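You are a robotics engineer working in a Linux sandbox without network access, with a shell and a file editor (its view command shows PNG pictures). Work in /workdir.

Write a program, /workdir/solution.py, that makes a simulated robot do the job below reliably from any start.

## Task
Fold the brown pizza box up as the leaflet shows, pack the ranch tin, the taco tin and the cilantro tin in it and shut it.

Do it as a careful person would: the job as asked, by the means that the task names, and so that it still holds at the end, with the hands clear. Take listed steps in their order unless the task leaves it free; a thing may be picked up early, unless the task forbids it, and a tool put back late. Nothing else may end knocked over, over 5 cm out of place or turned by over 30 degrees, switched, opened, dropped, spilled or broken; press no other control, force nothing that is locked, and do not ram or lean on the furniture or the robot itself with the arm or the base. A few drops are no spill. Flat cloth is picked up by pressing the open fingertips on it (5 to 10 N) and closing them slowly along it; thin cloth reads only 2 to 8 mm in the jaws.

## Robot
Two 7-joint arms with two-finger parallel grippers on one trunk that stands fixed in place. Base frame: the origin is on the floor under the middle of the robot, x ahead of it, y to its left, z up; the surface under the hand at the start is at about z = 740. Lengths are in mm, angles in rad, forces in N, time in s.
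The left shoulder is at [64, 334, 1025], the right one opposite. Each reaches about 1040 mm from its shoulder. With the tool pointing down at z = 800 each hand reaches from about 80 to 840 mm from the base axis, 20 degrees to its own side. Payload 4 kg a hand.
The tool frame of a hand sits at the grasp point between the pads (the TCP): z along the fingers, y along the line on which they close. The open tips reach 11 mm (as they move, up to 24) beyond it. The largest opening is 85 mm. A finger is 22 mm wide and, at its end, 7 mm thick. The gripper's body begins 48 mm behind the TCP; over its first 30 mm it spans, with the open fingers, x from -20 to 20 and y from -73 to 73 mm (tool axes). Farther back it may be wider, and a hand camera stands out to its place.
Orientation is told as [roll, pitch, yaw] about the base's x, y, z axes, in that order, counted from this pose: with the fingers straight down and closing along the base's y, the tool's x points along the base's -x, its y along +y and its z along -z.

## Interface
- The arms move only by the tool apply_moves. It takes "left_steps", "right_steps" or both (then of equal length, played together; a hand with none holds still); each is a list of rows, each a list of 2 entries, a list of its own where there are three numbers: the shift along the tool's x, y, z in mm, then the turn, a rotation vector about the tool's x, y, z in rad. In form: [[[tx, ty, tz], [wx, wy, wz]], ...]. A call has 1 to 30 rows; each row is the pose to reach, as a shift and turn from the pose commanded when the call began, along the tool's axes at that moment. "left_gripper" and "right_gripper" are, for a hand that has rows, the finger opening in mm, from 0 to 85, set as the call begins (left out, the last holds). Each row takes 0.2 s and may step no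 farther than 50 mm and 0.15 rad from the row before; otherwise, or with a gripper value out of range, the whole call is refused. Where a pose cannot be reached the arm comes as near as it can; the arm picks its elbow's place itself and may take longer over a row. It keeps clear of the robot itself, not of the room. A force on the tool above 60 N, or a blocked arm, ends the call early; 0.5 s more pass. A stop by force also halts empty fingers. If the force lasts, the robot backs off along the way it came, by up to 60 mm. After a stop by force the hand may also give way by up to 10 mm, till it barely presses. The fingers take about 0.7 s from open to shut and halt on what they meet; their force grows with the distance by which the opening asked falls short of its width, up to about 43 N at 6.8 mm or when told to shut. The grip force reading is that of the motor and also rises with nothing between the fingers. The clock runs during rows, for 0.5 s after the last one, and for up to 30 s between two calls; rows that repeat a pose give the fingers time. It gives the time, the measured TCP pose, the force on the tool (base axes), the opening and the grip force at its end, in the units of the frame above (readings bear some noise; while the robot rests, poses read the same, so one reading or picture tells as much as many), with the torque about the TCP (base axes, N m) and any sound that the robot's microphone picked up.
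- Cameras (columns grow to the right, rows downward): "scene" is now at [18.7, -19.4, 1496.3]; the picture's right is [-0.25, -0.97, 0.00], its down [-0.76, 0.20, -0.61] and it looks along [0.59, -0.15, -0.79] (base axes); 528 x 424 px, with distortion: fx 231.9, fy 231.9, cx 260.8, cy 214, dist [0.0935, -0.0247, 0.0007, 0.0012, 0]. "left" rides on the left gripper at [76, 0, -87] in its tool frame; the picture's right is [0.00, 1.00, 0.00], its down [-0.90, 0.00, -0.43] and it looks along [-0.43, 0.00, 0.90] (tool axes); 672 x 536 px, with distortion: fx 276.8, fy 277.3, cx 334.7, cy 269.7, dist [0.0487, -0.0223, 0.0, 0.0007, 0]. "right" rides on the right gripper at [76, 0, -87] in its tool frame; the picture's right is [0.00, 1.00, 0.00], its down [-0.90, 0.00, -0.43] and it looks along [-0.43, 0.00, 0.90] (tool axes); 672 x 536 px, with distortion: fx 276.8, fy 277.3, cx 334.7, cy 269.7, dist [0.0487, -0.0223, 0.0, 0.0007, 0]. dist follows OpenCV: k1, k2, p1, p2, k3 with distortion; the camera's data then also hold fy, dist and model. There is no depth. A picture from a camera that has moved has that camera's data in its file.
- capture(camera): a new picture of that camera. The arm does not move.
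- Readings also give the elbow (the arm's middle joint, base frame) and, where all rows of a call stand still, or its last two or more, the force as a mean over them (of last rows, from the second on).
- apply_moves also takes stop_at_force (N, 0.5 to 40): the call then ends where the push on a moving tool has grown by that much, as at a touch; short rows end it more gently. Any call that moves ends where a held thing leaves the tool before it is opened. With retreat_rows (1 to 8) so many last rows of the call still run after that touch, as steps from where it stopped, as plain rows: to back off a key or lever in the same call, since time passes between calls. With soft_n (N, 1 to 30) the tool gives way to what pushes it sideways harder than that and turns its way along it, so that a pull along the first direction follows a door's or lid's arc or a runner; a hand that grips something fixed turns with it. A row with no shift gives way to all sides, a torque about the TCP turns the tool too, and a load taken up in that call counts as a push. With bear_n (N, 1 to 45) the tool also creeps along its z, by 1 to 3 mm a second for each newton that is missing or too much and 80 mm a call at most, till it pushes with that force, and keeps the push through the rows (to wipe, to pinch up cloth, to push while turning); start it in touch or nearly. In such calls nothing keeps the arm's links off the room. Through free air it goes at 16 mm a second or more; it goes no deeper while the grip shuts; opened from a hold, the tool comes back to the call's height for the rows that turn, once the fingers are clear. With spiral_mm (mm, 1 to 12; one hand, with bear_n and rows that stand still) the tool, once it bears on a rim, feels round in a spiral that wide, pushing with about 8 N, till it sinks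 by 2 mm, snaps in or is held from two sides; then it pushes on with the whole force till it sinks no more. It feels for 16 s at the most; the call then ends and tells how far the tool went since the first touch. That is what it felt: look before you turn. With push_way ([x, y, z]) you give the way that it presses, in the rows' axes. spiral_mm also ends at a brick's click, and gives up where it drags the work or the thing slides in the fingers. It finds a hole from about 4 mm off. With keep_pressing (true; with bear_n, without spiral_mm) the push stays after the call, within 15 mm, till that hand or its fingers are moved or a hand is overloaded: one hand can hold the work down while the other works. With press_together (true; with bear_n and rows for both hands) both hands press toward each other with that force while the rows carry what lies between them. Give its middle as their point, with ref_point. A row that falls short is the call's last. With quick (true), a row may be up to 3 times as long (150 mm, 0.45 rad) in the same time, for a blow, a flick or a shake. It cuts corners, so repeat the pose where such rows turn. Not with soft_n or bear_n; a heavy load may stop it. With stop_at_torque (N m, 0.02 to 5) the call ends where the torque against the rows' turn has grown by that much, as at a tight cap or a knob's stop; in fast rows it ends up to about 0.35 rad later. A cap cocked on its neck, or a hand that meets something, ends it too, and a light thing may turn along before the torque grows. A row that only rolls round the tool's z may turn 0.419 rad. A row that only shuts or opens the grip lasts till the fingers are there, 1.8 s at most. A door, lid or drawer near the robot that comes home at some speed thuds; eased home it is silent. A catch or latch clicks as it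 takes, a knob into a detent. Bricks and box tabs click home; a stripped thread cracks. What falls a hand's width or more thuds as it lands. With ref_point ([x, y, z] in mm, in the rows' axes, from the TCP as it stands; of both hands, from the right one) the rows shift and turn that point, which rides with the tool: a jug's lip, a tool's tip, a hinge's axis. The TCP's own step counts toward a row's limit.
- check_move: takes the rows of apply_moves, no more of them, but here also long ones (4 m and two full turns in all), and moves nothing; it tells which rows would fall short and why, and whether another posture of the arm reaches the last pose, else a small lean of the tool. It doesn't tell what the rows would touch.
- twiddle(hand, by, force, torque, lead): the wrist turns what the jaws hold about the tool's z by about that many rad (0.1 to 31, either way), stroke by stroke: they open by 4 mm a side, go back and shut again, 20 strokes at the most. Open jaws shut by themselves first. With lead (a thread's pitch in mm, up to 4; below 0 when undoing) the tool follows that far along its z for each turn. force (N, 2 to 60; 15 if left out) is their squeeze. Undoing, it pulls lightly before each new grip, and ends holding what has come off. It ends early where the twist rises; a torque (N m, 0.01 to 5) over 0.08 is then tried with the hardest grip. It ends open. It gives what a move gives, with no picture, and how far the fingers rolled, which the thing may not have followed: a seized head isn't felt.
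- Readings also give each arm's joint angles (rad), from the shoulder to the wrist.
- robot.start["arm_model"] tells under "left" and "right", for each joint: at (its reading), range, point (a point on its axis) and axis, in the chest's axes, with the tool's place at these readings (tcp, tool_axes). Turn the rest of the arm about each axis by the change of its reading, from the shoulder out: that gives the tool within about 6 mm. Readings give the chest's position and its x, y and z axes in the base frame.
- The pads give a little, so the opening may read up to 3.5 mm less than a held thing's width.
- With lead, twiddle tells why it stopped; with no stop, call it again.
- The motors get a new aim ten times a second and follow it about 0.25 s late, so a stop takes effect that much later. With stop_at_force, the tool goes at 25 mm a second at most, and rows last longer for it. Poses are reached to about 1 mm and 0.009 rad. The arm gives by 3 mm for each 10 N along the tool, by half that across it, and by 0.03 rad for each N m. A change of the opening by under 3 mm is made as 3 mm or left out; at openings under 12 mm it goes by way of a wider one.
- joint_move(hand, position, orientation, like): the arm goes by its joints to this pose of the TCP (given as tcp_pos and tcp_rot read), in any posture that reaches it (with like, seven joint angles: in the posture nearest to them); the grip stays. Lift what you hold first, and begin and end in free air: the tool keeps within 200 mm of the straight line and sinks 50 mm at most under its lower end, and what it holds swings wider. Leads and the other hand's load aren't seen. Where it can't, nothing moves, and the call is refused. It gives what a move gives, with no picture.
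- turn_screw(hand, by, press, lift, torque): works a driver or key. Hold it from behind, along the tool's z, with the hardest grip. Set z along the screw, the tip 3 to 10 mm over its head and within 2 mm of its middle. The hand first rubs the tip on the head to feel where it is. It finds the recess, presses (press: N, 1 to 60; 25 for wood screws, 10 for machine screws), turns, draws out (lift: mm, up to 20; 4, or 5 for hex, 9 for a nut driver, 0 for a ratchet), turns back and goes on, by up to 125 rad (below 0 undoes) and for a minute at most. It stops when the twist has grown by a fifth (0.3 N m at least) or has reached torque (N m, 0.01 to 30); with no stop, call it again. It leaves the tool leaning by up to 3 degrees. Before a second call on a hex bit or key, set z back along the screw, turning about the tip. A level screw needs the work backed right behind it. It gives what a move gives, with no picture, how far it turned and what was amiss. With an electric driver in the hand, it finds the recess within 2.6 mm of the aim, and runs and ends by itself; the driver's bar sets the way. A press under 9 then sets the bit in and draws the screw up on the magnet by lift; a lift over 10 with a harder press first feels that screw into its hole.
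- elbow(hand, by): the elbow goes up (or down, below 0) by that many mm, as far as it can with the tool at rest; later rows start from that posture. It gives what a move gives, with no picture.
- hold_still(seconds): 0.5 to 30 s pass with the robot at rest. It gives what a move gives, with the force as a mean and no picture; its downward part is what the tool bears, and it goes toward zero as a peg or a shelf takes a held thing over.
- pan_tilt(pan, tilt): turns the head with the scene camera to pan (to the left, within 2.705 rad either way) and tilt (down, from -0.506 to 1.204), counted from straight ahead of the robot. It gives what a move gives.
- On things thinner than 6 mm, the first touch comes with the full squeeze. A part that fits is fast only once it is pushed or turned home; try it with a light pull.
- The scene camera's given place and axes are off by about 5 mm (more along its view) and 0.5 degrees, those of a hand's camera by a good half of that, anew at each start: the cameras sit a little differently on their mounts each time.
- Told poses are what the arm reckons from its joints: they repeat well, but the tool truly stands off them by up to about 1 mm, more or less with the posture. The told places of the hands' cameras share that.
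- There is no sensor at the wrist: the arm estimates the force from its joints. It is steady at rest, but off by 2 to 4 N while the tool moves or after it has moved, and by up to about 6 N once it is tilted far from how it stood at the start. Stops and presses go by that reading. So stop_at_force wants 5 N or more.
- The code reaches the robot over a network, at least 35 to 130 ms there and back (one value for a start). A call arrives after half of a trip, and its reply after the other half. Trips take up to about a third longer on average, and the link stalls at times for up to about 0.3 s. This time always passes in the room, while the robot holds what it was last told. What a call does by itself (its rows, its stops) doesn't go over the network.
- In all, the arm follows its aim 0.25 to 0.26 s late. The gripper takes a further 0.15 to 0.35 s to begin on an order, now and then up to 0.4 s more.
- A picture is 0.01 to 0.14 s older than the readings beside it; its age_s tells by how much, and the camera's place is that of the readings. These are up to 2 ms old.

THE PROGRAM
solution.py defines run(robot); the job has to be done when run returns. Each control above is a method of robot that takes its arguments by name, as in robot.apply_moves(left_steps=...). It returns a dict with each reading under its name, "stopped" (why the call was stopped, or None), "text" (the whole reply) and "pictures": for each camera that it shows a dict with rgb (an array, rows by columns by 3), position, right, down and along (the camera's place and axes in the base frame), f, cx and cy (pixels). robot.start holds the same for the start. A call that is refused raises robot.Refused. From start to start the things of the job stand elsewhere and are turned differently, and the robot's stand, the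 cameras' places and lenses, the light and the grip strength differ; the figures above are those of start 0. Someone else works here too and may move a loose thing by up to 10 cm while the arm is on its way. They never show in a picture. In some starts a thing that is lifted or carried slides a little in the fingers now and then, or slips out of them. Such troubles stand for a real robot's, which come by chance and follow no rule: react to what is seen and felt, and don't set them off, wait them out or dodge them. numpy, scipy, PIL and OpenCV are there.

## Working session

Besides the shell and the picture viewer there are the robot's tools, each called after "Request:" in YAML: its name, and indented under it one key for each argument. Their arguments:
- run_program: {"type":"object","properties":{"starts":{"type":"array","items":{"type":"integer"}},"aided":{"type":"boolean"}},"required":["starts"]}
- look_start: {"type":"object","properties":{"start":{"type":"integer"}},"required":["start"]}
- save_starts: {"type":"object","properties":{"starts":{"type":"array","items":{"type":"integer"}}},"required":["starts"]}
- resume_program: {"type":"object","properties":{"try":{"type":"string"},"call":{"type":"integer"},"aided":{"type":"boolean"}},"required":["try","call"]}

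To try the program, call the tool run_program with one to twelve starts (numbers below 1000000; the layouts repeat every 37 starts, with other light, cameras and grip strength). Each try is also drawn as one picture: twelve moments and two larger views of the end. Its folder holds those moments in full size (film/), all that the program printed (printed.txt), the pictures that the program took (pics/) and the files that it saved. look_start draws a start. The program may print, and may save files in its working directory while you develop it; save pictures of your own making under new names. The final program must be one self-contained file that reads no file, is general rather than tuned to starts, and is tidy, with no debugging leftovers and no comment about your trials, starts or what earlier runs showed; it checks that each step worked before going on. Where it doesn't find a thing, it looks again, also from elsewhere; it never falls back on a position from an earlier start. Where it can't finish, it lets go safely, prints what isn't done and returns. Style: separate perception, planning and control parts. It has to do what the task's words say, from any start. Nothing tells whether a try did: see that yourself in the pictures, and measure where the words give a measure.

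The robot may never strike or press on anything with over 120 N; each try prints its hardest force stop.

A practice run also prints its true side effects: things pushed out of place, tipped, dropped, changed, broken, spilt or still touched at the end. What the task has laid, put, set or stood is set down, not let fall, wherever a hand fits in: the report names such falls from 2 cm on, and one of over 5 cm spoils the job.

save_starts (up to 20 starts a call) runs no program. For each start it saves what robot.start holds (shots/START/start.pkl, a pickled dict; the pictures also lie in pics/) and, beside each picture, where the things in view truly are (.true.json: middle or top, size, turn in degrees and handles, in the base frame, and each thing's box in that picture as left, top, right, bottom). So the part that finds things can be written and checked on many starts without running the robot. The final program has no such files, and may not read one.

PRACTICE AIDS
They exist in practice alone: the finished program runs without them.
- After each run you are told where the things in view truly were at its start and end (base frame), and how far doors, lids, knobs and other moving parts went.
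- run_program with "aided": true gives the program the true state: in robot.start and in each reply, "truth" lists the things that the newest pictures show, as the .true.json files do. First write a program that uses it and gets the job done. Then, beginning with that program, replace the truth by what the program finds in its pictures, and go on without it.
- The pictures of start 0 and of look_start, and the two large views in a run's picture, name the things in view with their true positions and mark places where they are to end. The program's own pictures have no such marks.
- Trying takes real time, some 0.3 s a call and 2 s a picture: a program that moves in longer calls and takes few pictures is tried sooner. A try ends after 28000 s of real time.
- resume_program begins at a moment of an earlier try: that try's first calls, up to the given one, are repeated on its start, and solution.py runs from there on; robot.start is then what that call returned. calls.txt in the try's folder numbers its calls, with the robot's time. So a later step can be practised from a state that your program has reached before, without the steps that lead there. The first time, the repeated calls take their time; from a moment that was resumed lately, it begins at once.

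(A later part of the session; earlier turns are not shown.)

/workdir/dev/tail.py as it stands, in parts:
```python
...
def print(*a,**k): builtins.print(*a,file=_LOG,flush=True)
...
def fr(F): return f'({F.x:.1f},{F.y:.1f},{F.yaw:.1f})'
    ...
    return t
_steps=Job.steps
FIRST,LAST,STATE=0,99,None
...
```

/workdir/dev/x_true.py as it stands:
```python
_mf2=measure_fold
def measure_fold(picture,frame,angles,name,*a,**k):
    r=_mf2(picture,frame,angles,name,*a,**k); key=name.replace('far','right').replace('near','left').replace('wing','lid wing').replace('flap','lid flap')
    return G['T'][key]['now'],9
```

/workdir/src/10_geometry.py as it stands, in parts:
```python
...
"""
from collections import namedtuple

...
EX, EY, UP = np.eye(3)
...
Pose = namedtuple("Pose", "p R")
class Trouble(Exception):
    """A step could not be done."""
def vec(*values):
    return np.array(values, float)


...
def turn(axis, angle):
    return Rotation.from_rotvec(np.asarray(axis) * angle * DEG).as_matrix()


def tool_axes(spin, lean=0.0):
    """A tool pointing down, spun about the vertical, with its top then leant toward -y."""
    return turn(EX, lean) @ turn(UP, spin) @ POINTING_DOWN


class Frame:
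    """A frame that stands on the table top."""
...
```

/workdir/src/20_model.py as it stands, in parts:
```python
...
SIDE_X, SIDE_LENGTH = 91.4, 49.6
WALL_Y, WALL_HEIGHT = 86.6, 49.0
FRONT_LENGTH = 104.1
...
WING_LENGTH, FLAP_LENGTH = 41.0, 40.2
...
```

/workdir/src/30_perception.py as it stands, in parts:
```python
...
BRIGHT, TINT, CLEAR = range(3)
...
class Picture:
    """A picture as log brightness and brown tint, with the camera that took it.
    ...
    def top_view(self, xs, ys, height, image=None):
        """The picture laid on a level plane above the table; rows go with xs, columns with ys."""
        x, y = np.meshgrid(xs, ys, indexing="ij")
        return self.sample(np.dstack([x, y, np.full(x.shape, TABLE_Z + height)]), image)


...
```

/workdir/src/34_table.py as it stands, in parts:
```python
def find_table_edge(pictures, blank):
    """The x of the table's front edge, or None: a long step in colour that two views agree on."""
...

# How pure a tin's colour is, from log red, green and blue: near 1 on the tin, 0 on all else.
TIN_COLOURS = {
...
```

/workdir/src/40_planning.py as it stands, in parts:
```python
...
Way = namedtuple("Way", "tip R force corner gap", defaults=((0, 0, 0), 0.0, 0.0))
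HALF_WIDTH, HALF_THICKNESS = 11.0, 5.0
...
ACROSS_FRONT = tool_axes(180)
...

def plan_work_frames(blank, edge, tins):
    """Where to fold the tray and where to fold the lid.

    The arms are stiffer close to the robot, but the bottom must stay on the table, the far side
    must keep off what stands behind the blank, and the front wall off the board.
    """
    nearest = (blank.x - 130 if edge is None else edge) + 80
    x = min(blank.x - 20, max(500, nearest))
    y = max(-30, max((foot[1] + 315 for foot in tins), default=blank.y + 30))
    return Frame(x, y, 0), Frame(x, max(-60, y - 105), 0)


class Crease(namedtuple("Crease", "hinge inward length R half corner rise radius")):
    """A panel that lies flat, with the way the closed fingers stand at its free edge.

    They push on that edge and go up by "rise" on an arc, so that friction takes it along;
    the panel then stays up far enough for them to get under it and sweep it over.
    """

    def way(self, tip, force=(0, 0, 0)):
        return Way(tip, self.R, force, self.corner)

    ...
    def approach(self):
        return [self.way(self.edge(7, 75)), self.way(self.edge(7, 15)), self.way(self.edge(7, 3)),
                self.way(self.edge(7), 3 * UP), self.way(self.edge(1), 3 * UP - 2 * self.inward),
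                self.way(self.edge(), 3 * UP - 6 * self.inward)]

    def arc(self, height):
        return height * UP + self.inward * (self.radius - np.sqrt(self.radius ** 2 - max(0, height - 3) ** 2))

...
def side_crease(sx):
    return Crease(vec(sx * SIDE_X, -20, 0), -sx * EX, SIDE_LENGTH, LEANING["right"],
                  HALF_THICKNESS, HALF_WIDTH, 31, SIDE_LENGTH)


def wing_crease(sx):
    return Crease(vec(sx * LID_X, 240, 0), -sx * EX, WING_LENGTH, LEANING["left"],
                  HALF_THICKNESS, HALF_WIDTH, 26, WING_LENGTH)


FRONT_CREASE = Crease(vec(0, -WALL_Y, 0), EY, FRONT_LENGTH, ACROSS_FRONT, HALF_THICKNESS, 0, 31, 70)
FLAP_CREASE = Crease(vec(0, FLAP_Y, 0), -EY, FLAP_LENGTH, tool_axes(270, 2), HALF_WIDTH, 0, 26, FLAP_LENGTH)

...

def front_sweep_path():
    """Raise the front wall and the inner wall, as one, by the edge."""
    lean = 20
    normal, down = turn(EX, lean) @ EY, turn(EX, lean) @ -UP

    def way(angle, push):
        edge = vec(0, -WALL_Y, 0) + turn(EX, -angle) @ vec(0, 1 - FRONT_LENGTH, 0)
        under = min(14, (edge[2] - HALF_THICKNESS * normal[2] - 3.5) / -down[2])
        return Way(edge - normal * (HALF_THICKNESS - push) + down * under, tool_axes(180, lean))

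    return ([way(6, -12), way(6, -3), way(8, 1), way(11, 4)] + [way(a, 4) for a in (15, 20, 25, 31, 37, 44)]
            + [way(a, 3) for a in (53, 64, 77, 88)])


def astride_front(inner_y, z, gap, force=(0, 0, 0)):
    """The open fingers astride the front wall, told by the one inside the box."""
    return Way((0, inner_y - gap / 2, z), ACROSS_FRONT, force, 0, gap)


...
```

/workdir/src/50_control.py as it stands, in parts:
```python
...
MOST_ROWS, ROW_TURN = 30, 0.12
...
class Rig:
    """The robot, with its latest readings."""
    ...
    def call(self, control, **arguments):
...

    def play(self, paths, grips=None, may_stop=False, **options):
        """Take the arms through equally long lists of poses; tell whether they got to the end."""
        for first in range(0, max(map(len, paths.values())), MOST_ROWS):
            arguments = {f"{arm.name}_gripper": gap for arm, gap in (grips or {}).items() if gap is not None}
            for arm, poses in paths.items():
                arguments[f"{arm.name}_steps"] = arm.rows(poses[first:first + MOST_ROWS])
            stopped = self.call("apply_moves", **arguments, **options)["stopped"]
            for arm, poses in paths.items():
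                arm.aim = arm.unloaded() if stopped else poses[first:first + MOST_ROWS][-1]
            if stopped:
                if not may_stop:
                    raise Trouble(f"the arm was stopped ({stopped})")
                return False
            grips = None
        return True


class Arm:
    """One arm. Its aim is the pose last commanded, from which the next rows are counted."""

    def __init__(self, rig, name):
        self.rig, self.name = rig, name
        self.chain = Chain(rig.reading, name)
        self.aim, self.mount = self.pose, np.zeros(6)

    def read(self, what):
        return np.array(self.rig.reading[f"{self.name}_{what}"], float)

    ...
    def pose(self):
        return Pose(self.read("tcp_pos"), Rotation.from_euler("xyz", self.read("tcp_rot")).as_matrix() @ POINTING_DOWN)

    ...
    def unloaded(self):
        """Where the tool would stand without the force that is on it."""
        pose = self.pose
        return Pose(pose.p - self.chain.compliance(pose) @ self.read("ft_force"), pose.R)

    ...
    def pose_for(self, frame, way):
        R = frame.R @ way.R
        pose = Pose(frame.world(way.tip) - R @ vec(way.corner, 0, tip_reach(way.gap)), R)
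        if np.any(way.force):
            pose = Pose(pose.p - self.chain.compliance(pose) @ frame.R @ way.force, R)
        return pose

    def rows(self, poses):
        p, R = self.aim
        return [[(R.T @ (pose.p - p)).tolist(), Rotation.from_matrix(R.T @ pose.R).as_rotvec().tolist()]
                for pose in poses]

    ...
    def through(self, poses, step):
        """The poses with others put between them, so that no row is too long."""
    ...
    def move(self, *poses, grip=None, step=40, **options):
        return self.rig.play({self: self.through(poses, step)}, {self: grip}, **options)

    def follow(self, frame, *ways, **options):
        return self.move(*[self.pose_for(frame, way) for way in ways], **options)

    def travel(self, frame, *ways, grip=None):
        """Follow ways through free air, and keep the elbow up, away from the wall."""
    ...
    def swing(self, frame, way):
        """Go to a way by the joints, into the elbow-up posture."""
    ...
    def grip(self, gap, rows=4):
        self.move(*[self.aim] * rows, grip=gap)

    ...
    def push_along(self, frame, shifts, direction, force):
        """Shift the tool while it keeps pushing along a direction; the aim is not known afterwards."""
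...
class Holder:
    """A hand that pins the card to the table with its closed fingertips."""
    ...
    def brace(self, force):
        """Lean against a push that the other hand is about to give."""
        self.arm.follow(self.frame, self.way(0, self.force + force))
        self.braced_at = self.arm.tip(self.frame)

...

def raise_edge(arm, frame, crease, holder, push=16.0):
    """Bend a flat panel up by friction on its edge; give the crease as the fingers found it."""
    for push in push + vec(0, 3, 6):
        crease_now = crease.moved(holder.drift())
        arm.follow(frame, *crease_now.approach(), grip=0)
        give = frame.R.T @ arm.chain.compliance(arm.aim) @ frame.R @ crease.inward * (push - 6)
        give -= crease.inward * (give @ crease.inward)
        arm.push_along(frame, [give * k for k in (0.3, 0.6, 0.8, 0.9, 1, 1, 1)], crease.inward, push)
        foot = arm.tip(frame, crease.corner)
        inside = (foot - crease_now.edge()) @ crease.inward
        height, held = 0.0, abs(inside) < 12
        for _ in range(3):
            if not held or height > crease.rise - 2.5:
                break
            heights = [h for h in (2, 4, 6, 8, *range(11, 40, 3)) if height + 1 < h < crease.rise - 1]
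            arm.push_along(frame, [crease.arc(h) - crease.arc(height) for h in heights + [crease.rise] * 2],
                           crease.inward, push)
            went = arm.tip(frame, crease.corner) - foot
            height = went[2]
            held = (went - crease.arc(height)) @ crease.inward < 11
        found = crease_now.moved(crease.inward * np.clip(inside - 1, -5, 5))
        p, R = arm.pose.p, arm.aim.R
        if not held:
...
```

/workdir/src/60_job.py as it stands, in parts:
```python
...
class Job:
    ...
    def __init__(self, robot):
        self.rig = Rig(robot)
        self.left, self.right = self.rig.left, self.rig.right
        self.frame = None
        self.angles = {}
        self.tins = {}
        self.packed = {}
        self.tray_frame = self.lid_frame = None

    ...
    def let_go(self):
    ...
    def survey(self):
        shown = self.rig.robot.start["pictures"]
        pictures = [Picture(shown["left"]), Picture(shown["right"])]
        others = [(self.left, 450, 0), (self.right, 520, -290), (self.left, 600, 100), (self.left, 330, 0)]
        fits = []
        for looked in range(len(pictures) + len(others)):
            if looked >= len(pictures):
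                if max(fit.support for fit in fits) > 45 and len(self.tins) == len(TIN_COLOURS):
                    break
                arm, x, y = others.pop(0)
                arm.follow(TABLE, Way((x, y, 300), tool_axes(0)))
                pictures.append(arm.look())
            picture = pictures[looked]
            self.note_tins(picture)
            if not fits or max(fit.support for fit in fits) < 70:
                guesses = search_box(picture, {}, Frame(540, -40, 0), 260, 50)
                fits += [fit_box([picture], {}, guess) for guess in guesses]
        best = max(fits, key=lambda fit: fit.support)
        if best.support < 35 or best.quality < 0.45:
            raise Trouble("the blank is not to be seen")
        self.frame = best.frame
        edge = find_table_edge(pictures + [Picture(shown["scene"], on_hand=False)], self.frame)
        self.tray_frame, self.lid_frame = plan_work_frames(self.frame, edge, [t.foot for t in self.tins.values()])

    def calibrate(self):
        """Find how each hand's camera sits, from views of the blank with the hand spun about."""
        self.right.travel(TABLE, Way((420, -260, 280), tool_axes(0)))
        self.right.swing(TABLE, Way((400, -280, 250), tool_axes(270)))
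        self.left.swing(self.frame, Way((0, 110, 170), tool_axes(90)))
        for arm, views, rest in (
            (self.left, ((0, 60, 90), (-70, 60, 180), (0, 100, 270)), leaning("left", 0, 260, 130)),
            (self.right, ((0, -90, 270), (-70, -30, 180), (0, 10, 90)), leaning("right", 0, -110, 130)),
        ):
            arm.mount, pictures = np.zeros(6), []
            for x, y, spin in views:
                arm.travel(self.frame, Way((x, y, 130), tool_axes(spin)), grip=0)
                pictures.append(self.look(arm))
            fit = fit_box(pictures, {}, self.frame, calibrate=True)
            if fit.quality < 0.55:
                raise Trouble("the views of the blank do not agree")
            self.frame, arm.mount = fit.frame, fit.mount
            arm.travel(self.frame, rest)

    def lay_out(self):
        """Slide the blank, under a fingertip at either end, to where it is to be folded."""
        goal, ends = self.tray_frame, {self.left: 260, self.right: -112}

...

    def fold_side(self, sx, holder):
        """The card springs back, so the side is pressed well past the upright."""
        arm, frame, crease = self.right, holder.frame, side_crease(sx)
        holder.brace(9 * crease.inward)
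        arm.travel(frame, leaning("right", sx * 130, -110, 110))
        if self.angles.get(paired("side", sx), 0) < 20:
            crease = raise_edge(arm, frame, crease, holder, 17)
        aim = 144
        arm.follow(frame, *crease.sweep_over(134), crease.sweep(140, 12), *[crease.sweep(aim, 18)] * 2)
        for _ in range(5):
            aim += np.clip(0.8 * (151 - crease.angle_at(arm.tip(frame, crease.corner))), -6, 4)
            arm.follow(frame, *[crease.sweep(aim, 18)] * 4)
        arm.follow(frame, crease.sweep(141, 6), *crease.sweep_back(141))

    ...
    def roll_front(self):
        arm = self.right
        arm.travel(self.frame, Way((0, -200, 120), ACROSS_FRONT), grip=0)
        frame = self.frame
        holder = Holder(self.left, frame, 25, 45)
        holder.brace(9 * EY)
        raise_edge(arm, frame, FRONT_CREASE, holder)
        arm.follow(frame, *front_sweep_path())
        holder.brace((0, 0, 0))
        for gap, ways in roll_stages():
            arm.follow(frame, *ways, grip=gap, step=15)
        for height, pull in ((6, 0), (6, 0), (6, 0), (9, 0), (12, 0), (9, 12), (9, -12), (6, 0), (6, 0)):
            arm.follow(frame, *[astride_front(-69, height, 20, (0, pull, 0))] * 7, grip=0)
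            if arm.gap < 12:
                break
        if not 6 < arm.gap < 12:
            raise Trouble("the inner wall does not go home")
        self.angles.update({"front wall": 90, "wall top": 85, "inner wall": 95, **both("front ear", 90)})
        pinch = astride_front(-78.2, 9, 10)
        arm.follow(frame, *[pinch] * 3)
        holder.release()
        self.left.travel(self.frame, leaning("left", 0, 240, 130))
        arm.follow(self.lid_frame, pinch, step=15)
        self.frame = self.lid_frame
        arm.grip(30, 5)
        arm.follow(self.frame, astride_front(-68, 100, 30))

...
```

View /workdir/runs/052_start8/film.png

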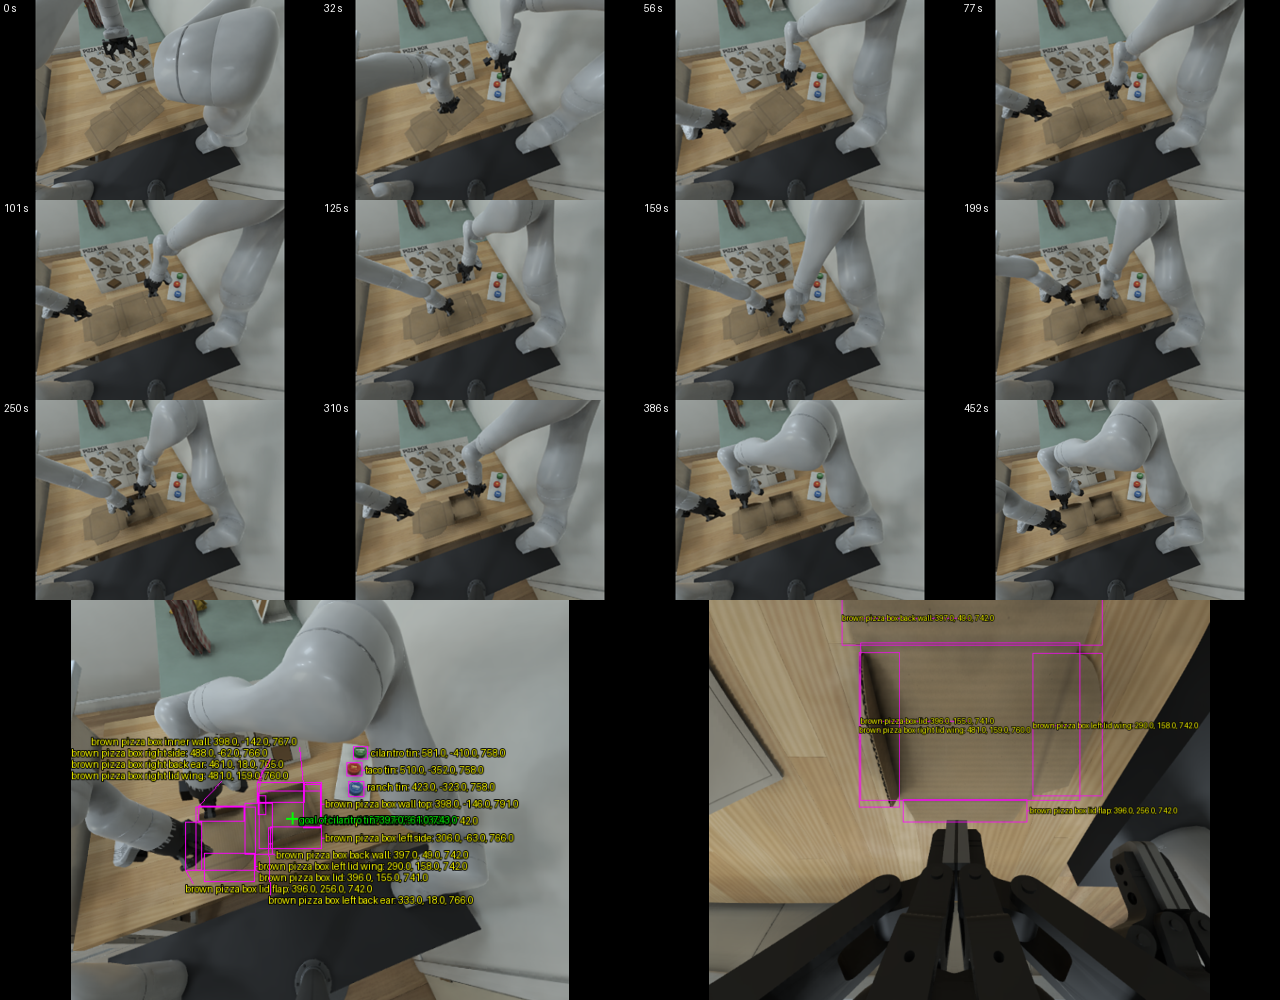

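```bash
cd /workdir; python3 - <<'EOF'
p='src/50_control.py'; s=open(p).read()
a=s.index('    def play(self'); b=s.index('class Arm:')
s=s[:a]+'''    def play(self, paths, grips=None, may_stop=False, **options):
        """Take the arms through lists of poses together; tell whether they got to the end."""
        while any(paths.values()):
            count = max(map(len, paths.values()))
            paths = {arm: poses + poses[-1:] * (count - len(poses)) for arm, poses in paths.items()}
            count = min(count, MOST_ROWS)
            arguments = {f"{arm.name}_gripper": gap for arm, gap in (grips or {}).items() if gap is not None}
            arguments.update({f"{arm.name}_steps": arm.rows(poses[:count]) for arm, poses in paths.items()})
            stopped, grips = self.call("apply_moves", **arguments, **options)["stopped"], None
            for arm, poses in paths.items():
                arm.aim = arm.unloaded() if stopped else poses[count - 1]
            if not stopped:
                paths = {arm: poses[count:] for arm, poses in paths.items()}
            elif may_stop:
                return False
            elif "left the tool" in stopped:
                # Card that snaps away between the fingers counts as a lost load; that does no harm.
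                row = re.search(r"row (\\d+)", stopped)
                done = int(row[1]) - 1 if row else count - 1
                paths = {arm: arm.through(poses[done:], 40) for arm, poses in paths.items()}
            else:
                raise Trouble(f"the arm was stopped ({stopped})")
        return True


'''+s[b:]
open(p,'w').write(s)
p='src/10_geometry.py'; s=open(p).read()
s=s.replace("from collections","import re\nfrom collections")
open(p,'w').write(s)
p='src/40_planning.py'; s=open(p).read()
a=s.index('    def way(angle, push):\n        edge = vec(0, -WALL_Y'); b=s.index('def astride_front')
s=s[:a]+'''    def way(angle, push, force=0.0):
        edge = vec(0, -WALL_Y, 0) + turn(EX, -angle) @ vec(0, 1 - FRONT_LENGTH, 0)
        under = min(16, (edge[2] - HALF_THICKNESS * normal[2] - 3.5) / -down[2])
        return Way(edge - normal * (HALF_THICKNESS - push) + down * under, tool_axes(180, lean), -force * normal)

    return ([way(6, -12), way(6, -3), way(8, 1, 4), way(11, 4, 10)] + [way(a, 5, 12) for a in (15, 20, 25, 31)]
            + [way(37, 5, 9), way(44, 4, 6)] + [way(a, 3) for a in (53, 64, 77, 88)])


'''+s[b:]
a=s.index('def plan_work_frames'); b=s.index('class Crease')
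s=s[:a]+'''def plan_work_frames(blank, edge, clear_to, tins):
    """Where to fold the tray and where to fold the lid.

    The arms work best about 500 mm from the robot, but the bottom must stay on the table, the far
    side must keep off what stands behind the blank, and the front wall off the board.
    """
    nearest = (blank.x - 130 if edge is None else edge) + 80
    x = min(max(500, nearest), max(blank.x - 20, clear_to - 180))
    y = max(-30, max((foot[1] + 315 for foot in tins), default=blank.y + 30))
    return Frame(x, y, 0), Frame(x, max(-60, y - 105), 0)


'''+s[b:]
open(p,'w').write(s)
p='src/34_table.py'; s=open(p).read()
s=s.replace('''# How pure a tin''','''def find_clear_depth(pictures, blank):
    """The x up to which the table behind the blank is seen to be bare."""
    xs, ys = np.arange(blank.x + 100, blank.x + 330, 4.0), np.arange(-130, 260, 5.0)
    bare = np.any([picture.top_view(xs, ys, 0)[..., CLEAR] > 0.9 for picture in pictures], 0)
    return xs[np.argmin(np.r_[bare[:-1].mean(1) > 0.85, False])]


# How pure a tin''')
open(p,'w').write(s)
p='src/60_job.py'; s=open(p).read()
s=s.replace('''        edge = find_table_edge(pictures + [Picture(shown["scene"], on_hand=False)], self.frame)
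        self.tray_frame, self.lid_frame = plan_work_frames(self.frame, edge, [t.foot for t in self.tins.values()])
''','''        self.edge = find_table_edge(pictures + [Picture(shown["scene"], on_hand=False)], self.frame)
''')
s=s.replace("self.tray_frame = self.lid_frame = None","self.edge = self.tray_frame = self.lid_frame = None")
s=s.replace('''        self.left.swing(self.frame, Way((0, 110, 170), tool_axes(90)))
        for arm, views''','''        self.left.swing(self.frame, Way((0, 110, 170), tool_axes(90)))
        seen = []
        for arm, views''')
s=s.replace('''            arm.travel(self.frame, rest)
''','''            arm.travel(self.frame, rest)
            seen += pictures
        self.tray_frame, self.lid_frame = plan_work_frames(
            self.frame, self.edge, find_clear_depth(seen, self.frame), [tin.foot for tin in self.tins.values()])
''')
open(p,'w').write(s)
p='dev/tail.py'; s=open(p).read()
s=s.replace("_steps=Job.steps","""_pw=plan_work_frames
def plan_work_frames(blank,edge,clear,tins):
    r=_pw(blank,edge,clear,tins); print(f"    plan blank{fr(blank)} edge {edge} clear +{clear-blank.x:.0f} ->",fr(r[0]),fr(r[1])); return r
FINE=()
_play=Rig.play
def play(self,paths,grips=None,may_stop=False,**o):
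    f=sys._getframe(1); names=set()
    while f: names.add(f.f_code.co_name); f=f.f_back
    if not names&set(FINE) or 'travel' in names or '__init__' in names: return _play(self,paths,grips,may_stop,**o)
    n=max(map(len,paths.values()))
    for i in range(n):
        if not _play(self,{a:p[i:i+1] for a,p in paths.items()},grips if i==0 else None,may_stop,**o): return False
    return True
Rig.play=play
_steps=Job.steps""")
open(p,'w').write(s)
EOF
cat dev/x_true.py > dev/x.py; echo "FINE=('roll_front',)" >> dev/x.py;  X=dev/x.py ./build dev 6 7 runs/052_start5/state_6_111.json
```

```text
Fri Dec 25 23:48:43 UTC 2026
```

Request:
resume_program:
  try: "052_start5"
  call: 111
  aided: true

```text
start 5: the program ran to its end; ended at 342 s after 108 calls; force stops 0; side effects: none; picture: runs/053_start5/film.png
truly, at the start (base frame, mm): brown pizza box middle [653.0, -82.0, 741.0], turned 0.0 degrees; ranch tin middle [778.0, -385.0, 758.0], turned 121.0 degrees; brown pizza box inside top [653.0, -81.0, 743.0], turned 0.0 degrees; taco tin middle [715.0, -451.0, 758.0], turned 128.0 degrees; cilantro tin middle [633.0, -491.0, 758.0], turned 135.0 degrees; seasoning board middle [710.0, -444.0, 744.0], turned 126.0 degrees; brown pizza box left back ear middle [537.0, 28.0, 741.0], turned to 0.0 degrees (shut 90.0, open 0.0); brown pizza box left lid wing middle [546.0, 138.0, 741.0], turned to 0.0 degrees (shut 90.0, open 0.0); brown pizza box back wall middle [653.0, 29.0, 741.0], turned to -0.0 degrees (shut 90.0, open 0.0); brown pizza box left side middle [537.0, -83.0, 741.0], turned to 0.0 degrees (shut 90.0, open 0.0); brown pizza box lid middle [652.0, 135.0, 741.0], turned to 0.0 degrees (shut 90.0, open 0.0); brown pizza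 box lid flap middle [652.0, 236.0, 741.0], turned to 0.0 degrees (shut 90.0, open 0.0); brown pizza box inner wall middle [654.0, -249.0, 741.0], turned to 0.0 degrees (shut 90.0, open 0.0); brown pizza box right back ear middle [769.0, 29.0, 741.0], turned to 0.0 degrees (shut 90.0, open 0.0); brown pizza box right lid wing middle [758.0, 138.0, 741.0], turned to 0.0 degrees (shut 90.0, open 0.0); brown pizza box left front ear middle [538.0, -195.0, 741.0], turned to -0.0 degrees (shut 90.0, open 0.0)
truly, at the end (base frame, mm): brown pizza box middle [640.0, -176.0, 741.0], turned -100.0 degrees; ranch tin middle [778.0, -385.0, 758.0], turned 121.0 degrees; brown pizza box inside top [642.0, -176.0, 743.0], turned -100.0 degrees; taco tin middle [715.0, -451.0, 758.0], turned 128.0 degrees; cilantro tin middle [633.0, -491.0, 758.0], turned 135.0 degrees; brown pizza box left back ear middle [729.0, -126.0, 766.0], turned to 97.3 degrees (shut 90.0, open 0.0); brown pizza box left side middle [655.0, -85.0, 766.0], turned to 90.1 degrees (shut 90.0, open 0.0); brown pizza box back wall middle [749.0, -194.0, 747.0], turned to 12.5 degrees (shut 90.0, open 0.0); brown pizza box left lid wing middle [872.0, -108.0, 770.0], turned to 1.4 degrees (shut 90.0, open 0.0); brown pizza box lid middle [851.0, -212.0, 769.0], turned to -0.5 degrees (shut 90.0, open 0.0); brown pizza box right back ear middle [708.0, -252.0, 765.0], turned to 96.0 degrees (shut 90.0, open 0.0); brown pizza box inner wall middle [547.0, -159.0, 794.0], turned to 78.9 degrees (shut 90.0, open 0.0); brown pizza box left front ear middle [568.0, -100.0, 766.0], turned to 89.0 degrees (shut 90.0, open 0.0); brown pizza box right side middle [624.0, -265.0, 766.0], turned to 91.6 degrees (shut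 90.0, open 0.0); brown pizza box wall top middle [524.0, -156.0, 784.0], turned to 33.2 degrees (shut 90.0, open 0.0); brown pizza box front wall middle [540.0, -158.0, 761.0], turned to 51.9 degrees (shut 90.0, open 0.0)
truly, parts that move: brown pizza box left back ear turns from 90 (shut) to 0 (open) degrees: 0 at the start, -60.3 to 172 on the way, 97.3 at the end; brown pizza box left lid wing turns from 90 (shut) to 0 (open) degrees: 0 at the start, 0 to 1.4 on the way, 1.4 at the end; brown pizza box back wall turns from 90 (shut) to 0 (open) degrees: -0 at the start, -0.8 to 37.6 on the way, 12.5 at the end; brown pizza box left side turns from 90 (shut) to 0 (open) degrees: 0 at the start, 0 to 155.3 on the way, 90.1 at the end; brown pizza box lid turns from 90 (shut) to 0 (open) degrees: 0 at the start, -0.5 to 9.8 on the way, -0.5 at the end; brown pizza box lid flap turns from 90 (shut) to 0 (open) degrees: 0 at the start, 0 to 1.4 on the way, 1.4 at the end; brown pizza box inner wall turns from 90 (shut) to 0 (open) degrees: 0 at the start, 0 to 136.3 on the way, 78.9 at the end; brown pizza box right back ear turns from 90 (shut) to 0 (open) degrees: 0 at the start, -68.9 to 172 on the way, 96 at the end
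```

```bash
cd /workdir; ./L | cut -c1-150 | sed -n '12,90p'
```

```text
121 226.9 raise_edge<roll_front R[-1.9 -202.4 -0.2] F[2 0 1] g0
122 227.7 raise_edge<roll_front R[-1.8 -197. 0.1] F[1 -4 1] g0
123 228.5 raise_edge<roll_front R[-1.7 -196.4 0.1] F[2 -8 2] g0
124 230.5 push_along<raise_edge R[-1.8 -195.7 0.1] F[1 -15 1] g0
125 233.7 push_along<raise_edge R[-2.2 -183.6 32.5] F[0 -13 4] g0 top=20 in=21
126 234.5 raise_edge<roll_front R[-2. -186.6 29.7] F[0 -7 1] g0 top=18 in=18
127 235.3 raise_edge<roll_front R[-1.2 -190.4 27.9] F[0 -3 0] g0 fw=4 top=12 in=11
128 236.2 raise_edge<roll_front R[0.6 -198.2 23.6] F[0 1 0] g0 fw=0 top=6 in=6
129 237.0 raise_edge<roll_front R[1.6 -207.6 18.3] F[0 1 1] g0
130 237.8 raise_edge<roll_front R[2. -209.1 9.9] F[1 0 0] g0
131 238.9 roll_front R[1. -206.9 6.1] F[1 0 -1] g0
132 239.8 roll_front R[0.5 -205.2 3. ] F[1 0 -1] g0
133 240.6 roll_front R[0.5 -203.2 1.1] F[1 -2 3] g0 ELB-416
134 241.4 roll_front R[0.2 -198.2 2.1] F[0 -6 1] g0 ELB-411
135 242.2 roll_front R[0.1 -197.3 5.8] F[-2 -14 2] g0 ELB-407 top=8 in=9
136 243.0 roll_front R[1.6 -193.7 11.7] F[-3 -24 8] g0 ELB-402 top=11 in=13
137 243.8 roll_front R[1.7 -188.9 20.4] F[-4 -23 12] g0 ELB-398 top=16 in=19
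138 244.6 roll_front R[1.8 -179. 30.9] F[-3 -16 13] g0 ELB-395 top=19 in=34 box(593.7,-36.7,-0.6)
139 245.3 roll_front R[1.6 -169.7 36.9] F[0 -7 6] g0 ELB-391 in=48
140 246.1 roll_front R[1.1 -162.6 42.9] F[2 -6 1] g0 ELB-385 fw=2 in=50
141 246.9 roll_front R[0.2 -157.7 50.8] F[1 -4 0] g0 fw=10 in=48
142 247.7 roll_front R[-0.1 -152.4 57.5] F[1 -4 0] g0 fw=16
143 248.5 roll_front R[-0.5 -145.6 66.6] F[0 -2 -1] g0 fw=26 top=17 in=43
144 249.3 roll_front R[-0.3 -128.8 77.2] F[0 -2 0] g0 fw=39
145 250.1 roll_front R[-0.1 -107.1 85.4] F[0 -2 1] g0 fw=55 in=41
146 250.9 roll_front R[-0.2 -87.3 87.8] F[1 -2 2] g0 fw=69 top=15 in=39
147 251.7 brace<roll_front L[-0.3 14. 5.4] F[0 1 31] g0
148 252.5 roll_front R[0.5 -92.8 88.2] F[1 -1 0] g0 top=14 in=37
149 253.2 roll_front R[-0.2 -97.4 88.2] F[0 -1 2] g0 fw=64
150 254.0 roll_front R[-0.3 -103.6 89.3] F[0 -1 1] g0 fw=61
151 254.8 roll_front R[-0.2 -112.2 88.5] F[-1 0 0] g0 fw=56
152 257.0 roll_front R[0.3 -111.3 90.6] F[-1 -1 0] g44 fw=71
153 257.8 roll_front R[0.8 -111.5 90.4] F[-1 0 1] g44
154 258.6 roll_front R[0.7 -111.6 90.4] F[0 -1 0] g44
155 259.4 roll_front R[0.7 -111.6 90.4] F[0 -1 0] g44
156 260.2 roll_front R[0.7 -111.6 90.4] F[0 -1 0] g44
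157 260.9 roll_front R[1.1 -107.7 90.5] F[1 -1 1] g44 fw=74
158 261.7 roll_front R[0.6 -93.9 86.1] F[1 -1 2] g44 fw=82 in=38
159 262.5 roll_front R[0.3 -80.9 77. ] F[1 1 3] g44 fw=88 top=17 in=45
160 263.3 roll_front R[0.5 -72.7 67.6] F[1 -1 3] g44 fw=91 top=22 in=53
161 264.1 roll_front R[0.6 -67.6 56.9] F[0 0 3] g45 top=25 in=65
162 264.9 roll_front R[0.9 -66.5 48.6] F[-1 -3 6] g45 in=76
163 265.7 roll_front R[1.6 -68.3 39.9] F[-1 -3 7] g45 in=91
164 266.5 roll_front R[2.1 -69.8 33.1] F[0 -3 7] g45 top=23 in=101
165 267.8 roll_front R[0.4 -72.1 21. ] F[1 2 3] g34 Ffe=93 fw=88 top=22 in=120
166 268.6 roll_front R[0.4 -72.3 21. ] F[1 1 3] g34
167 269.4 roll_front R[0.4 -72.3 21. ] F[1 1 3] g34
168 270.1 roll_front R[0.4 -72.3 21. ] F[1 1 3] g34
169 271.4 roll_front R[0.5 -75.6 13.8] F[-1 -1 0] g25 Nfe=90 Ffe=90 fw=90 top=19 in=136
170 272.8 roll_front R[1.1 -75.5 9.6] F[2 1 3] g25
171 273.6 roll_front R[1.4 -75.4 6.7] F[2 1 2] g25
172 274.3 roll_front R[1.4 -75.4 6.2] F[2 1 2] g25
173 276.2 roll_front R[1. -81.2 4.9] F[2 -1 -1] g14 top=44 in=129
174 277.5 roll_front R[1.1 -83.4 4.6] F[3 -4 0] g9 top=56 in=123
175 278.3 roll_front R[1.1 -83.4 4.6] F[3 -4 0] g9
176 279.1 roll_front R[1.1 -83.4 4.6] F[3 -4 0] g9
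177 279.9 roll_front R[1.1 -83.4 4.6] F[3 -4 0] g9
178 280.7 roll_front R[1. -83.4 4.6] F[3 -4 0] g9
179 281.4 roll_front R[1.1 -83.4 4.6] F[2 -4 0] g9 top=58 in=121
180 282.2 roll_front R[0.9 -83.5 4.6] F[4 1 -3] g9
181 283.0 roll_front R[0.7 -83.4 4.6] F[3 0 -5] g9
182 283.8 roll_front R[0.7 -83.4 4.6] F[2 -2 -4] g9
183 284.6 release<roll_front L[-0.5 13.9 5.7] F[-3 0 17] g0
184 285.4 release<roll_front L[1.2 14.4 7. ] F[-3 1 3] g0
185 286.9 release<roll_front L[-0.3 15.2 14.7] F[-1 -1 1] g0
186 287.7 release<roll_front L[-0.5 15.1 53. ] F[-1 -1 0] g0
187 288.5 release<roll_front L[-0.4 14.1 89.9] F[-1 -1 -1] g0
188 290.1 travel<roll_front L[0.2 229.4 132.9] F[-2 -2 1] g0 top=60
189 291.1 roll_front R[-2.7 -94.2 8.3] F[1 0 0] g9 box(589.2,-47.6,-0.6)
190 292.0 roll_front R[-6.8 -105.9 8.8] F[0 1 -1] g9 box(584.0,-59.6,-0.1)
191 293.4 grip<roll_front R[1.1 -82.6 9.7] F[0 1 -1] g30 fw=88 top=43 in=109 box(584.0,-68.6,-0.1)
192 294.2 grip<roll_front R[1.1 -82.6 9.7] F[0 0 -1] g30
193 295.0 grip<roll_front R[1.1 -82.6 9.7] F[0 0 -1] g30
194 295.8 grip<roll_front R[1.1 -82.6 9.7] F[0 0 -1] g30
195 296.6 grip<roll_front R[1.1 -82.6 9.7] F[0 1 -1] g30
196 297.3 roll_front R[1. -82.8 39.2] F[1 0 -1] g31
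197 298.1 roll_front R[0.9 -82.2 70.1] F[0 -1 -2] g31
198 298.9 roll_front R[0.6 -82.3 99.9] F[1 0 -2] g30 top=41 box(584.1,-73.4,-0.3) tilt13
== 7 locking the front wall call 198
```

```bash
cd /workdir; ./L | cut -c1-170 | sed -n '91,125p'
```

```text
199 302.7 travel<lock_front R[1. -19. 132.5] F[0 0 0] g9 fw=90 top=59 in=121 box(669.5,-74.5,-90.0) tilt14
200 0.0 look<look capture
    fit (578.0,-70.1,0.2) err(-91.5,4.4,90.2) q0.29 s24
    fit (664.5,-72.5,0.5) err(-5.0,2.0,90.5) q0.47 s44
    fit (664.6,-72.4,0.6) err(-4.9,2.1,90.6) q0.47 s44
    fit (664.6,-72.2,0.6) err(-4.9,2.3,90.6) q0.47 s44
201 307.3 lock_front R[0.9 -87.5 111.8] F[0 -1 0] g9 bw=18 lid=9 box(749.5,-157.3,-89.4) tilt2
202 311.3 lock_front R[50.6 -86.8 112. ] F[0 -1 -1] g9 bw=29 box(799.3,-156.7,-89.4) tilt2
203 315.5 lock_front R[-49.5 -86.8 111.9] F[0 -1 -2] g9 bw=13 lid=1 box(699.3,-157.3,-89.4) tilt1
Trouble with locking the front wall: the tabs did not click.
204 317.5 grip<let_go R[-49.6 -86.8 112.5] F[0 -1 -2] g30 fw=86 top=40 in=103 bw=20 lid=5 box(684.5,-149.9,-89.9) tilt19
205 318.4 rise<let_go R[-49.9 -88.1 128.7] F[1 -1 -1] g30
== 7 locking the front wall call 205
206 320.1 travel<lock_front R[0.5 -19.6 132.5] F[1 0 0] g10 fw=91 top=51 in=126 box(748.9,-84.5,-89.8) tilt18
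207 0.0 look<look capture
    fit (667.0,-82.2,-1.9) err(-81.9,2.3,87.9) q0.26 s27
    fit (746.0,-85.9,0.6) err(-2.9,-1.4,90.4) q0.48 s44
    fit (745.8,-86.2,0.6) err(-3.1,-1.7,90.4) q0.48 s44
    fit (745.9,-86.1,0.8) err(-3.0,-1.6,90.6) q0.48 s44
208 325.1 lock_front R[1.2 -88.8 112.2] F[0 2 0] g9 top=58 in=122 bw=35 lid=9 box(831.9,-173.1,-89.7) tilt3
209 326.6 lock_front R[17. -88.3 111.7] F[-1 0 0] g9 bw=38 box(847.9,-172.1,-89.7) tilt3 right hand out of reach, approached as far as the arm can: row 1 (row 1: joint 4 
210 330.6 lock_front R[-84.1 -88.4 111. ] F[1 0 -2] g9 bw=22 lid=4 box(745.9,-173.9,-89.7) tilt2
Trouble with locking the front wall: the tabs did not click.
211 332.4 grip<let_go R[-84.2 -88.3 111.7] F[0 0 -1] g30 fw=75 top=34 in=90 bw=27 lid=6 box(744.3,-163.7,-90.8) tilt16
212 333.4 rise<let_go R[-84.6 -87.9 128.3] F[0 0 -1] g30 fw=73 in=87 bw=29 box(742.5,-161.3,-91.0) tilt18
== 7 locking the front wall call 212
213 334.8 travel<lock_front R[0.3 -18.8 132.4] F[0 -1 1] g0 fw=52 in=79 bw=12 lid=-0 box(640.3,-175.1,-99.7)
214 0.0 look<look capture
    fit (741.3,-85.5,-3.3) err(101.0,89.6,96.4) q0.17 s18
    fit (666.0,3.5,-10.8) err(25.7,178.6,88.9) q0.43 s32
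    fit (650.0,-0.9,-9.8) err(9.7,174.2,89.9) q0.39 s33
    fit (669.0,-1.4,-12.0) err(28.7,173.7,87.7) q0.43 s33
215 337.2 look<lock_front R[0.4 -19.4 183.2] F[0 0 0] g0
216 0.0 look<look capture
    fit (742.1,-84.6,-3.2) err(101.9,90.5,96.5) q0.17 s21
```

```bash
cd /workdir; python3 - <<'EOF'
p='src/40_planning.py'; s=open(p).read()
a=s.index('def front_sweep_path'); b=s.index('def astride_front')
s=s[:a]+'''def front_sweep_path():
    """Raise the front wall and the inner wall as one, then break the lower of their two creases."""
    lean = 12
    R, normal, down = tool_axes(180, lean), turn(EX, lean) @ EY, turn(EX, lean) @ -UP

    def way(angle, push):
        edge = vec(0, -WALL_Y, 0) + turn(EX, -angle) @ vec(0, 1 - FRONT_LENGTH, 0)
        under = min(16, (edge[2] - HALF_THICKNESS * normal[2] - 3.5) / -down[2])
        return Way(edge - normal * (HALF_THICKNESS - push) + down * under, R)

    return ([way(7, -12), way(8, -3), way(11, 1)] + [way(a, 4) for a in (15, 20, 25, 31, 37, 44, 53, 64, 77)]
            + [Way((0, y, z), R, (0, -force, 0.4 * force)) for y, z, force in
               ((-98, 80, 3), (-90, 77, 6), (-83, 75, 12), (-76, 72, 12), (-73, 70, 10), (-73, 70, 10), (-90, 80, 0))])


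'''+s[b:]
s=s.replace('"hinge inward length R half corner rise radius"','"hinge inward length R half corner rise radius push"')
s=s.replace("HALF_WIDTH, 31, SIDE_LENGTH)","HALF_WIDTH, 31, SIDE_LENGTH, 17)")
s=s.replace("HALF_WIDTH, 26, WING_LENGTH)","HALF_WIDTH, 26, WING_LENGTH, 16)")
s=s.replace("HALF_THICKNESS, 0, 31, 70)","HALF_THICKNESS, 0, 56, 92, 8)")
s=s.replace("HALF_WIDTH, 0, 26, FLAP_LENGTH)","HALF_WIDTH, 0, 26, FLAP_LENGTH, 16)")
open(p,'w').write(s)
p='src/50_control.py'; s=open(p).read()
s=s.replace("holder, push=16.0):","holder):").replace("for push in push + vec(0, 3, 6):","for push in crease.push * vec(1, 1.2, 1.4):")
s=s.replace("*range(11, 40, 3))","*range(11, 60, 3))")
open(p,'w').write(s)
p='src/60_job.py'; s=open(p).read()
s=s.replace("raise_edge(arm, frame, crease, holder, 17)","raise_edge(arm, frame, crease, holder)")
s=s.replace("holder.brace(9 * EY)","holder.brace(5 * EY)")
s=s.replace('''        arm.grip(30, 5)
        arm.follow(self.frame, astride_front(-68, 100, 30))''','''        arm.follow(self.frame, *[astride_front(-53, 10, 60)] * 5, astride_front(-53, 100, 60), grip=60)''')
open(p,'w').write(s)
EOF
X=dev/x.py ./build dev 6 7 runs/052_start5/state_6_111.json
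```

```text
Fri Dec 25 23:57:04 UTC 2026
```

Request:
resume_program:
  try: "052_start5"
  call: 111
  aided: true

```text
start 5: the program ran to its end; ended at 438 s after 222 calls; force stops 0; side effects: none; picture: runs/054_start5/film.png
truly, at the start (base frame, mm): brown pizza box middle [653.0, -82.0, 741.0], turned 0.0 degrees; ranch tin middle [778.0, -385.0, 758.0], turned 121.0 degrees; brown pizza box inside top [653.0, -81.0, 743.0], turned 0.0 degrees; taco tin middle [715.0, -451.0, 758.0], turned 128.0 degrees; cilantro tin middle [633.0, -491.0, 758.0], turned 135.0 degrees; seasoning board middle [710.0, -444.0, 744.0], turned 126.0 degrees; brown pizza box left back ear middle [537.0, 28.0, 741.0], turned to 0.0 degrees (shut 90.0, open 0.0); brown pizza box left lid wing middle [546.0, 138.0, 741.0], turned to 0.0 degrees (shut 90.0, open 0.0); brown pizza box back wall middle [653.0, 29.0, 741.0], turned to -0.0 degrees (shut 90.0, open 0.0); brown pizza box left side middle [537.0, -83.0, 741.0], turned to 0.0 degrees (shut 90.0, open 0.0); brown pizza box lid middle [652.0, 135.0, 741.0], turned to 0.0 degrees (shut 90.0, open 0.0); brown pizza box lid flap middle [652.0, 236.0, 741.0], turned to 0.0 degrees (shut 90.0, open 0.0); brown pizza box inner wall middle [654.0, -249.0, 741.0], turned to 0.0 degrees (shut 90.0, open 0.0); brown pizza box right back ear middle [769.0, 29.0, 741.0], turned to 0.0 degrees (shut 90.0, open 0.0); brown pizza box right lid wing middle [758.0, 138.0, 741.0], turned to 0.0 degrees (shut 90.0, open 0.0); brown pizza box left front ear middle [538.0, -195.0, 741.0], turned to -0.0 degrees (shut 90.0, open 0.0)
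truly, at the end (base frame, mm): brown pizza box middle [590.0, -40.0, 741.0], turned -1.0 degrees; ranch tin middle [778.0, -385.0, 758.0], turned 121.0 degrees; brown pizza box inside top [590.0, -38.0, 743.0], turned -1.0 degrees; taco tin middle [715.0, -451.0, 758.0], turned 128.0 degrees; cilantro tin middle [633.0, -491.0, 758.0], turned 135.0 degrees; brown pizza box right front ear middle [650.0, -122.0, 765.0], turned to 95.0 degrees (shut 90.0, open 0.0); brown pizza box left front ear middle [526.0, -121.0, 766.0], turned to 92.4 degrees (shut 90.0, open 0.0); brown pizza box right side middle [681.0, -42.0, 766.0], turned to 91.8 degrees (shut 90.0, open 0.0); brown pizza box right back ear middle [655.0, 39.0, 765.0], turned to 96.6 degrees (shut 90.0, open 0.0); brown pizza box front wall middle [588.0, -151.0, 742.0], turned to 1.3 degrees (shut 90.0, open 0.0); brown pizza box left back ear middle [527.0, 41.0, 766.0], turned to 98.0 degrees (shut 90.0, open 0.0); brown pizza box wall top middle [588.0, -179.0, 743.0], turned to -1.0 degrees (shut 90.0, open 0.0); brown pizza box left side middle [499.0, -38.0, 766.0], turned to 90.1 degrees (shut 90.0, open 0.0); brown pizza box inner wall middle [587.0, -206.0, 743.0], turned to -0.7 degrees (shut 90.0, open 0.0); brown pizza box back wall middle [592.0, 71.0, 742.0], turned to 0.0 degrees (shut 90.0, open 0.0); brown pizza box lid middle [594.0, 177.0, 742.0], turned to -0.0 degrees (shut 90.0, open 0.0)
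truly, parts that move: brown pizza box left back ear turns from 90 (shut) to 0 (open) degrees: 0 at the start, 0 to 98.1 on the way, 98 at the end; brown pizza box left lid wing turns from 90 (shut) to 0 (open) degrees: 0 at the start, 0 to 0.4 on the way, 0.4 at the end; brown pizza box back wall turns from 90 (shut) to 0 (open) degrees: -0 at the start, -0 to 0.2 on the way, 0 at the end; brown pizza box left side turns from 90 (shut) to 0 (open) degrees: 0 at the start, 0 to 90.3 on the way, 90.1 at the end; brown pizza box lid turns from 90 (shut) to 0 (open) degrees: 0 at the start, -0.2 to 0 on the way, -0 at the end; brown pizza box lid flap turns from 90 (shut) to 0 (open) degrees: 0 at the start, 0 to 0 on the way, 0 at the end; brown pizza box inner wall turns from 90 (shut) to 0 (open) degrees: 0 at the start, -0.7 to 0 on the way, -0.7 at the end; brown pizza box right back ear turns from 90 (shut) to 0 (open) degrees: 0 at the start, 0 to 96.7 on the way, 96.6 at the end
```

```bash
cd /workdir; ./L | cut -c1-150 | sed -n '14,140p' | grep "=\|push_along\|Trouble\|heard\|box"
```

```text
124 230.3 push_along<raise_edge R[-2.2 -196.2 -0.2] F[0 -8 3] g0
125 235.1 push_along<raise_edge R[-2.6 -172. 55.1] F[1 -1 -1] g0
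Trouble with rolling the front wall: the inner wall does not go home.
== 6 rolling the front wall call 185
198 303.7 push_along<raise_edge R[-0.9 -196.5 -0.1] F[2 -8 3] g0
199 308.5 push_along<raise_edge R[-1.5 -172.8 54.7] F[1 -1 0] g0 fw=2
```

```bash
cd /workdir; ./L | cut -c1-150 | sed -n '10,24p'; ./L | grep -A6 "push_along" | sed -n '10,50p' | grep "push_along\|raise_edge" | cut -c1-120
```

```text
119 225.2 raise_edge<roll_front R[-0.7 -202.1 15.9] F[1 0 -1] g0
120 226.0 raise_edge<roll_front R[-0.8 -201.8 3.6] F[0 0 0] g0
121 226.8 raise_edge<roll_front R[-1.6 -202.3 -0.2] F[2 0 2] g0
122 227.6 raise_edge<roll_front R[-2.2 -196.7 -0. ] F[1 -3 2] g0
123 228.3 raise_edge<roll_front R[-2.2 -196.4 -0. ] F[1 -7 3] g0
124 230.3 push_along<raise_edge R[-2.2 -196.2 -0.2] F[0 -8 3] g0
125 235.1 push_along<raise_edge R[-2.6 -172. 55.1] F[1 -1 -1] g0
126 236.7 raise_edge<roll_front R[-1.4 -178.2 50.9] F[0 1 0] g0
127 237.5 raise_edge<roll_front R[-0.4 -187.4 45. ] F[1 0 0] g0
128 238.2 raise_edge<roll_front R[-0.1 -197.8 39.4] F[1 1 0] g0
129 239.0 raise_edge<roll_front R[0.9 -207.5 33.5] F[1 0 -1] g0
130 239.8 raise_edge<roll_front R[1.3 -209. 21.4] F[1 1 0] g0
131 240.6 raise_edge<roll_front R[1.3 -209.1 10.2] F[1 0 0] g0
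132 241.6 roll_front R[0.9 -206.7 4.9] F[1 1 0] g0
133 242.6 roll_front R[0.3 -204. 1.1] F[0 1 0] g0
198 303.7 push_along<raise_edge R[-0.9 -196.5 -0.1] F[2 -8 3] g0
199 308.5 push_along<raise_edge R[-1.5 -172.8 54.7] F[1 -1 0] g0 fw=2
200 309.3 raise_edge<roll_front R[-0.9 -178.8 50.2] F[0 0 0] g0
201 310.1 raise_edge<roll_front R[-0.2 -188.1 44.5] F[1 0 -1] g0
202 310.9 raise_edge<roll_front R[-0.6 -198.5 38.8] F[0 1 0] g0
203 311.7 raise_edge<roll_front R[0.4 -208.5 33.6] F[0 0 0] g0
204 312.4 raise_edge<roll_front R[0.7 -208.9 22. ] F[1 0 0] g0
205 313.2 raise_edge<roll_front R[0.6 -209.1 9.4] F[1 1 0] g0
272 377.7 push_along<raise_edge R[-0.9 -196.7 -0.1] F[1 -7 3] g0
273 382.5 push_along<raise_edge R[-1.6 -173.2 54.8] F[1 1 -1] g0
274 383.3 raise_edge<roll_front R[-1.7 -178. 50.9] F[1 1 -1] g0
275 384.1 raise_edge<roll_front R[-0.8 -187.5 44.9] F[1 1 -1] g0
276 384.9 raise_edge<roll_front R[0.2 -197.6 39.8] F[1 1 -1] g0
277 385.7 raise_edge<roll_front R[-0.2 -207.5 33.9] F[1 0 0] g0
278 386.5 raise_edge<roll_front R[0.4 -208.5 21.7] F[1 0 -1] g0
279 387.5 raise_edge<roll_front R[0. -208.3 10.7] F[1 0 -1] g0
```

```bash
cd /workdir; cat > dev/x.py <<'EOF'
def main(job):
    arm,frame=job.right,job.frame
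    arm.travel(frame, Way((0, -200, 120), ACROSS_FRONT), grip=0)
    holder = Holder(job.left, frame, 25, 45); holder.brace(5*EY)
    def t(pushes,heights,c=FRONT_CREASE):
        print('---',pushes,heights)
        arm.follow(frame,*c.approach())
        arm.push_along(frame,[vec(0,0,0)]*6,c.inward,pushes[0]); h0=0
        for p,hs in zip(pushes,heights):
            arm.push_along(frame,[c.arc(h)-c.arc(h0) for h in hs],c.inward,p); h0=hs[-1]
        p,R=arm.pose.p,arm.aim.R
        arm.move(Pose(p - frame.R @ (5 * c.inward + 4 * UP), R),*[arm.pose_for(frame, way) for way in c.let_go()], step=12)
        arm.aim = Pose(arm.pose.p, R)
    t((8,8,8),((2,4),(6,8),(11,14)))
    t((11,11,11),((2,4),(6,8),(11,14)))
    t((15,9,9,9,9,9),((2,4,6,8),(8,10,12,14),(17,20,23,26),(29,32,35,38),(41,44,47,50),(53,56,59)))
EOF
X=dev/x.py ./build dev 6 7 runs/052_start5/state_6_111.json
```

```text
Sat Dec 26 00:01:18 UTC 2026
```

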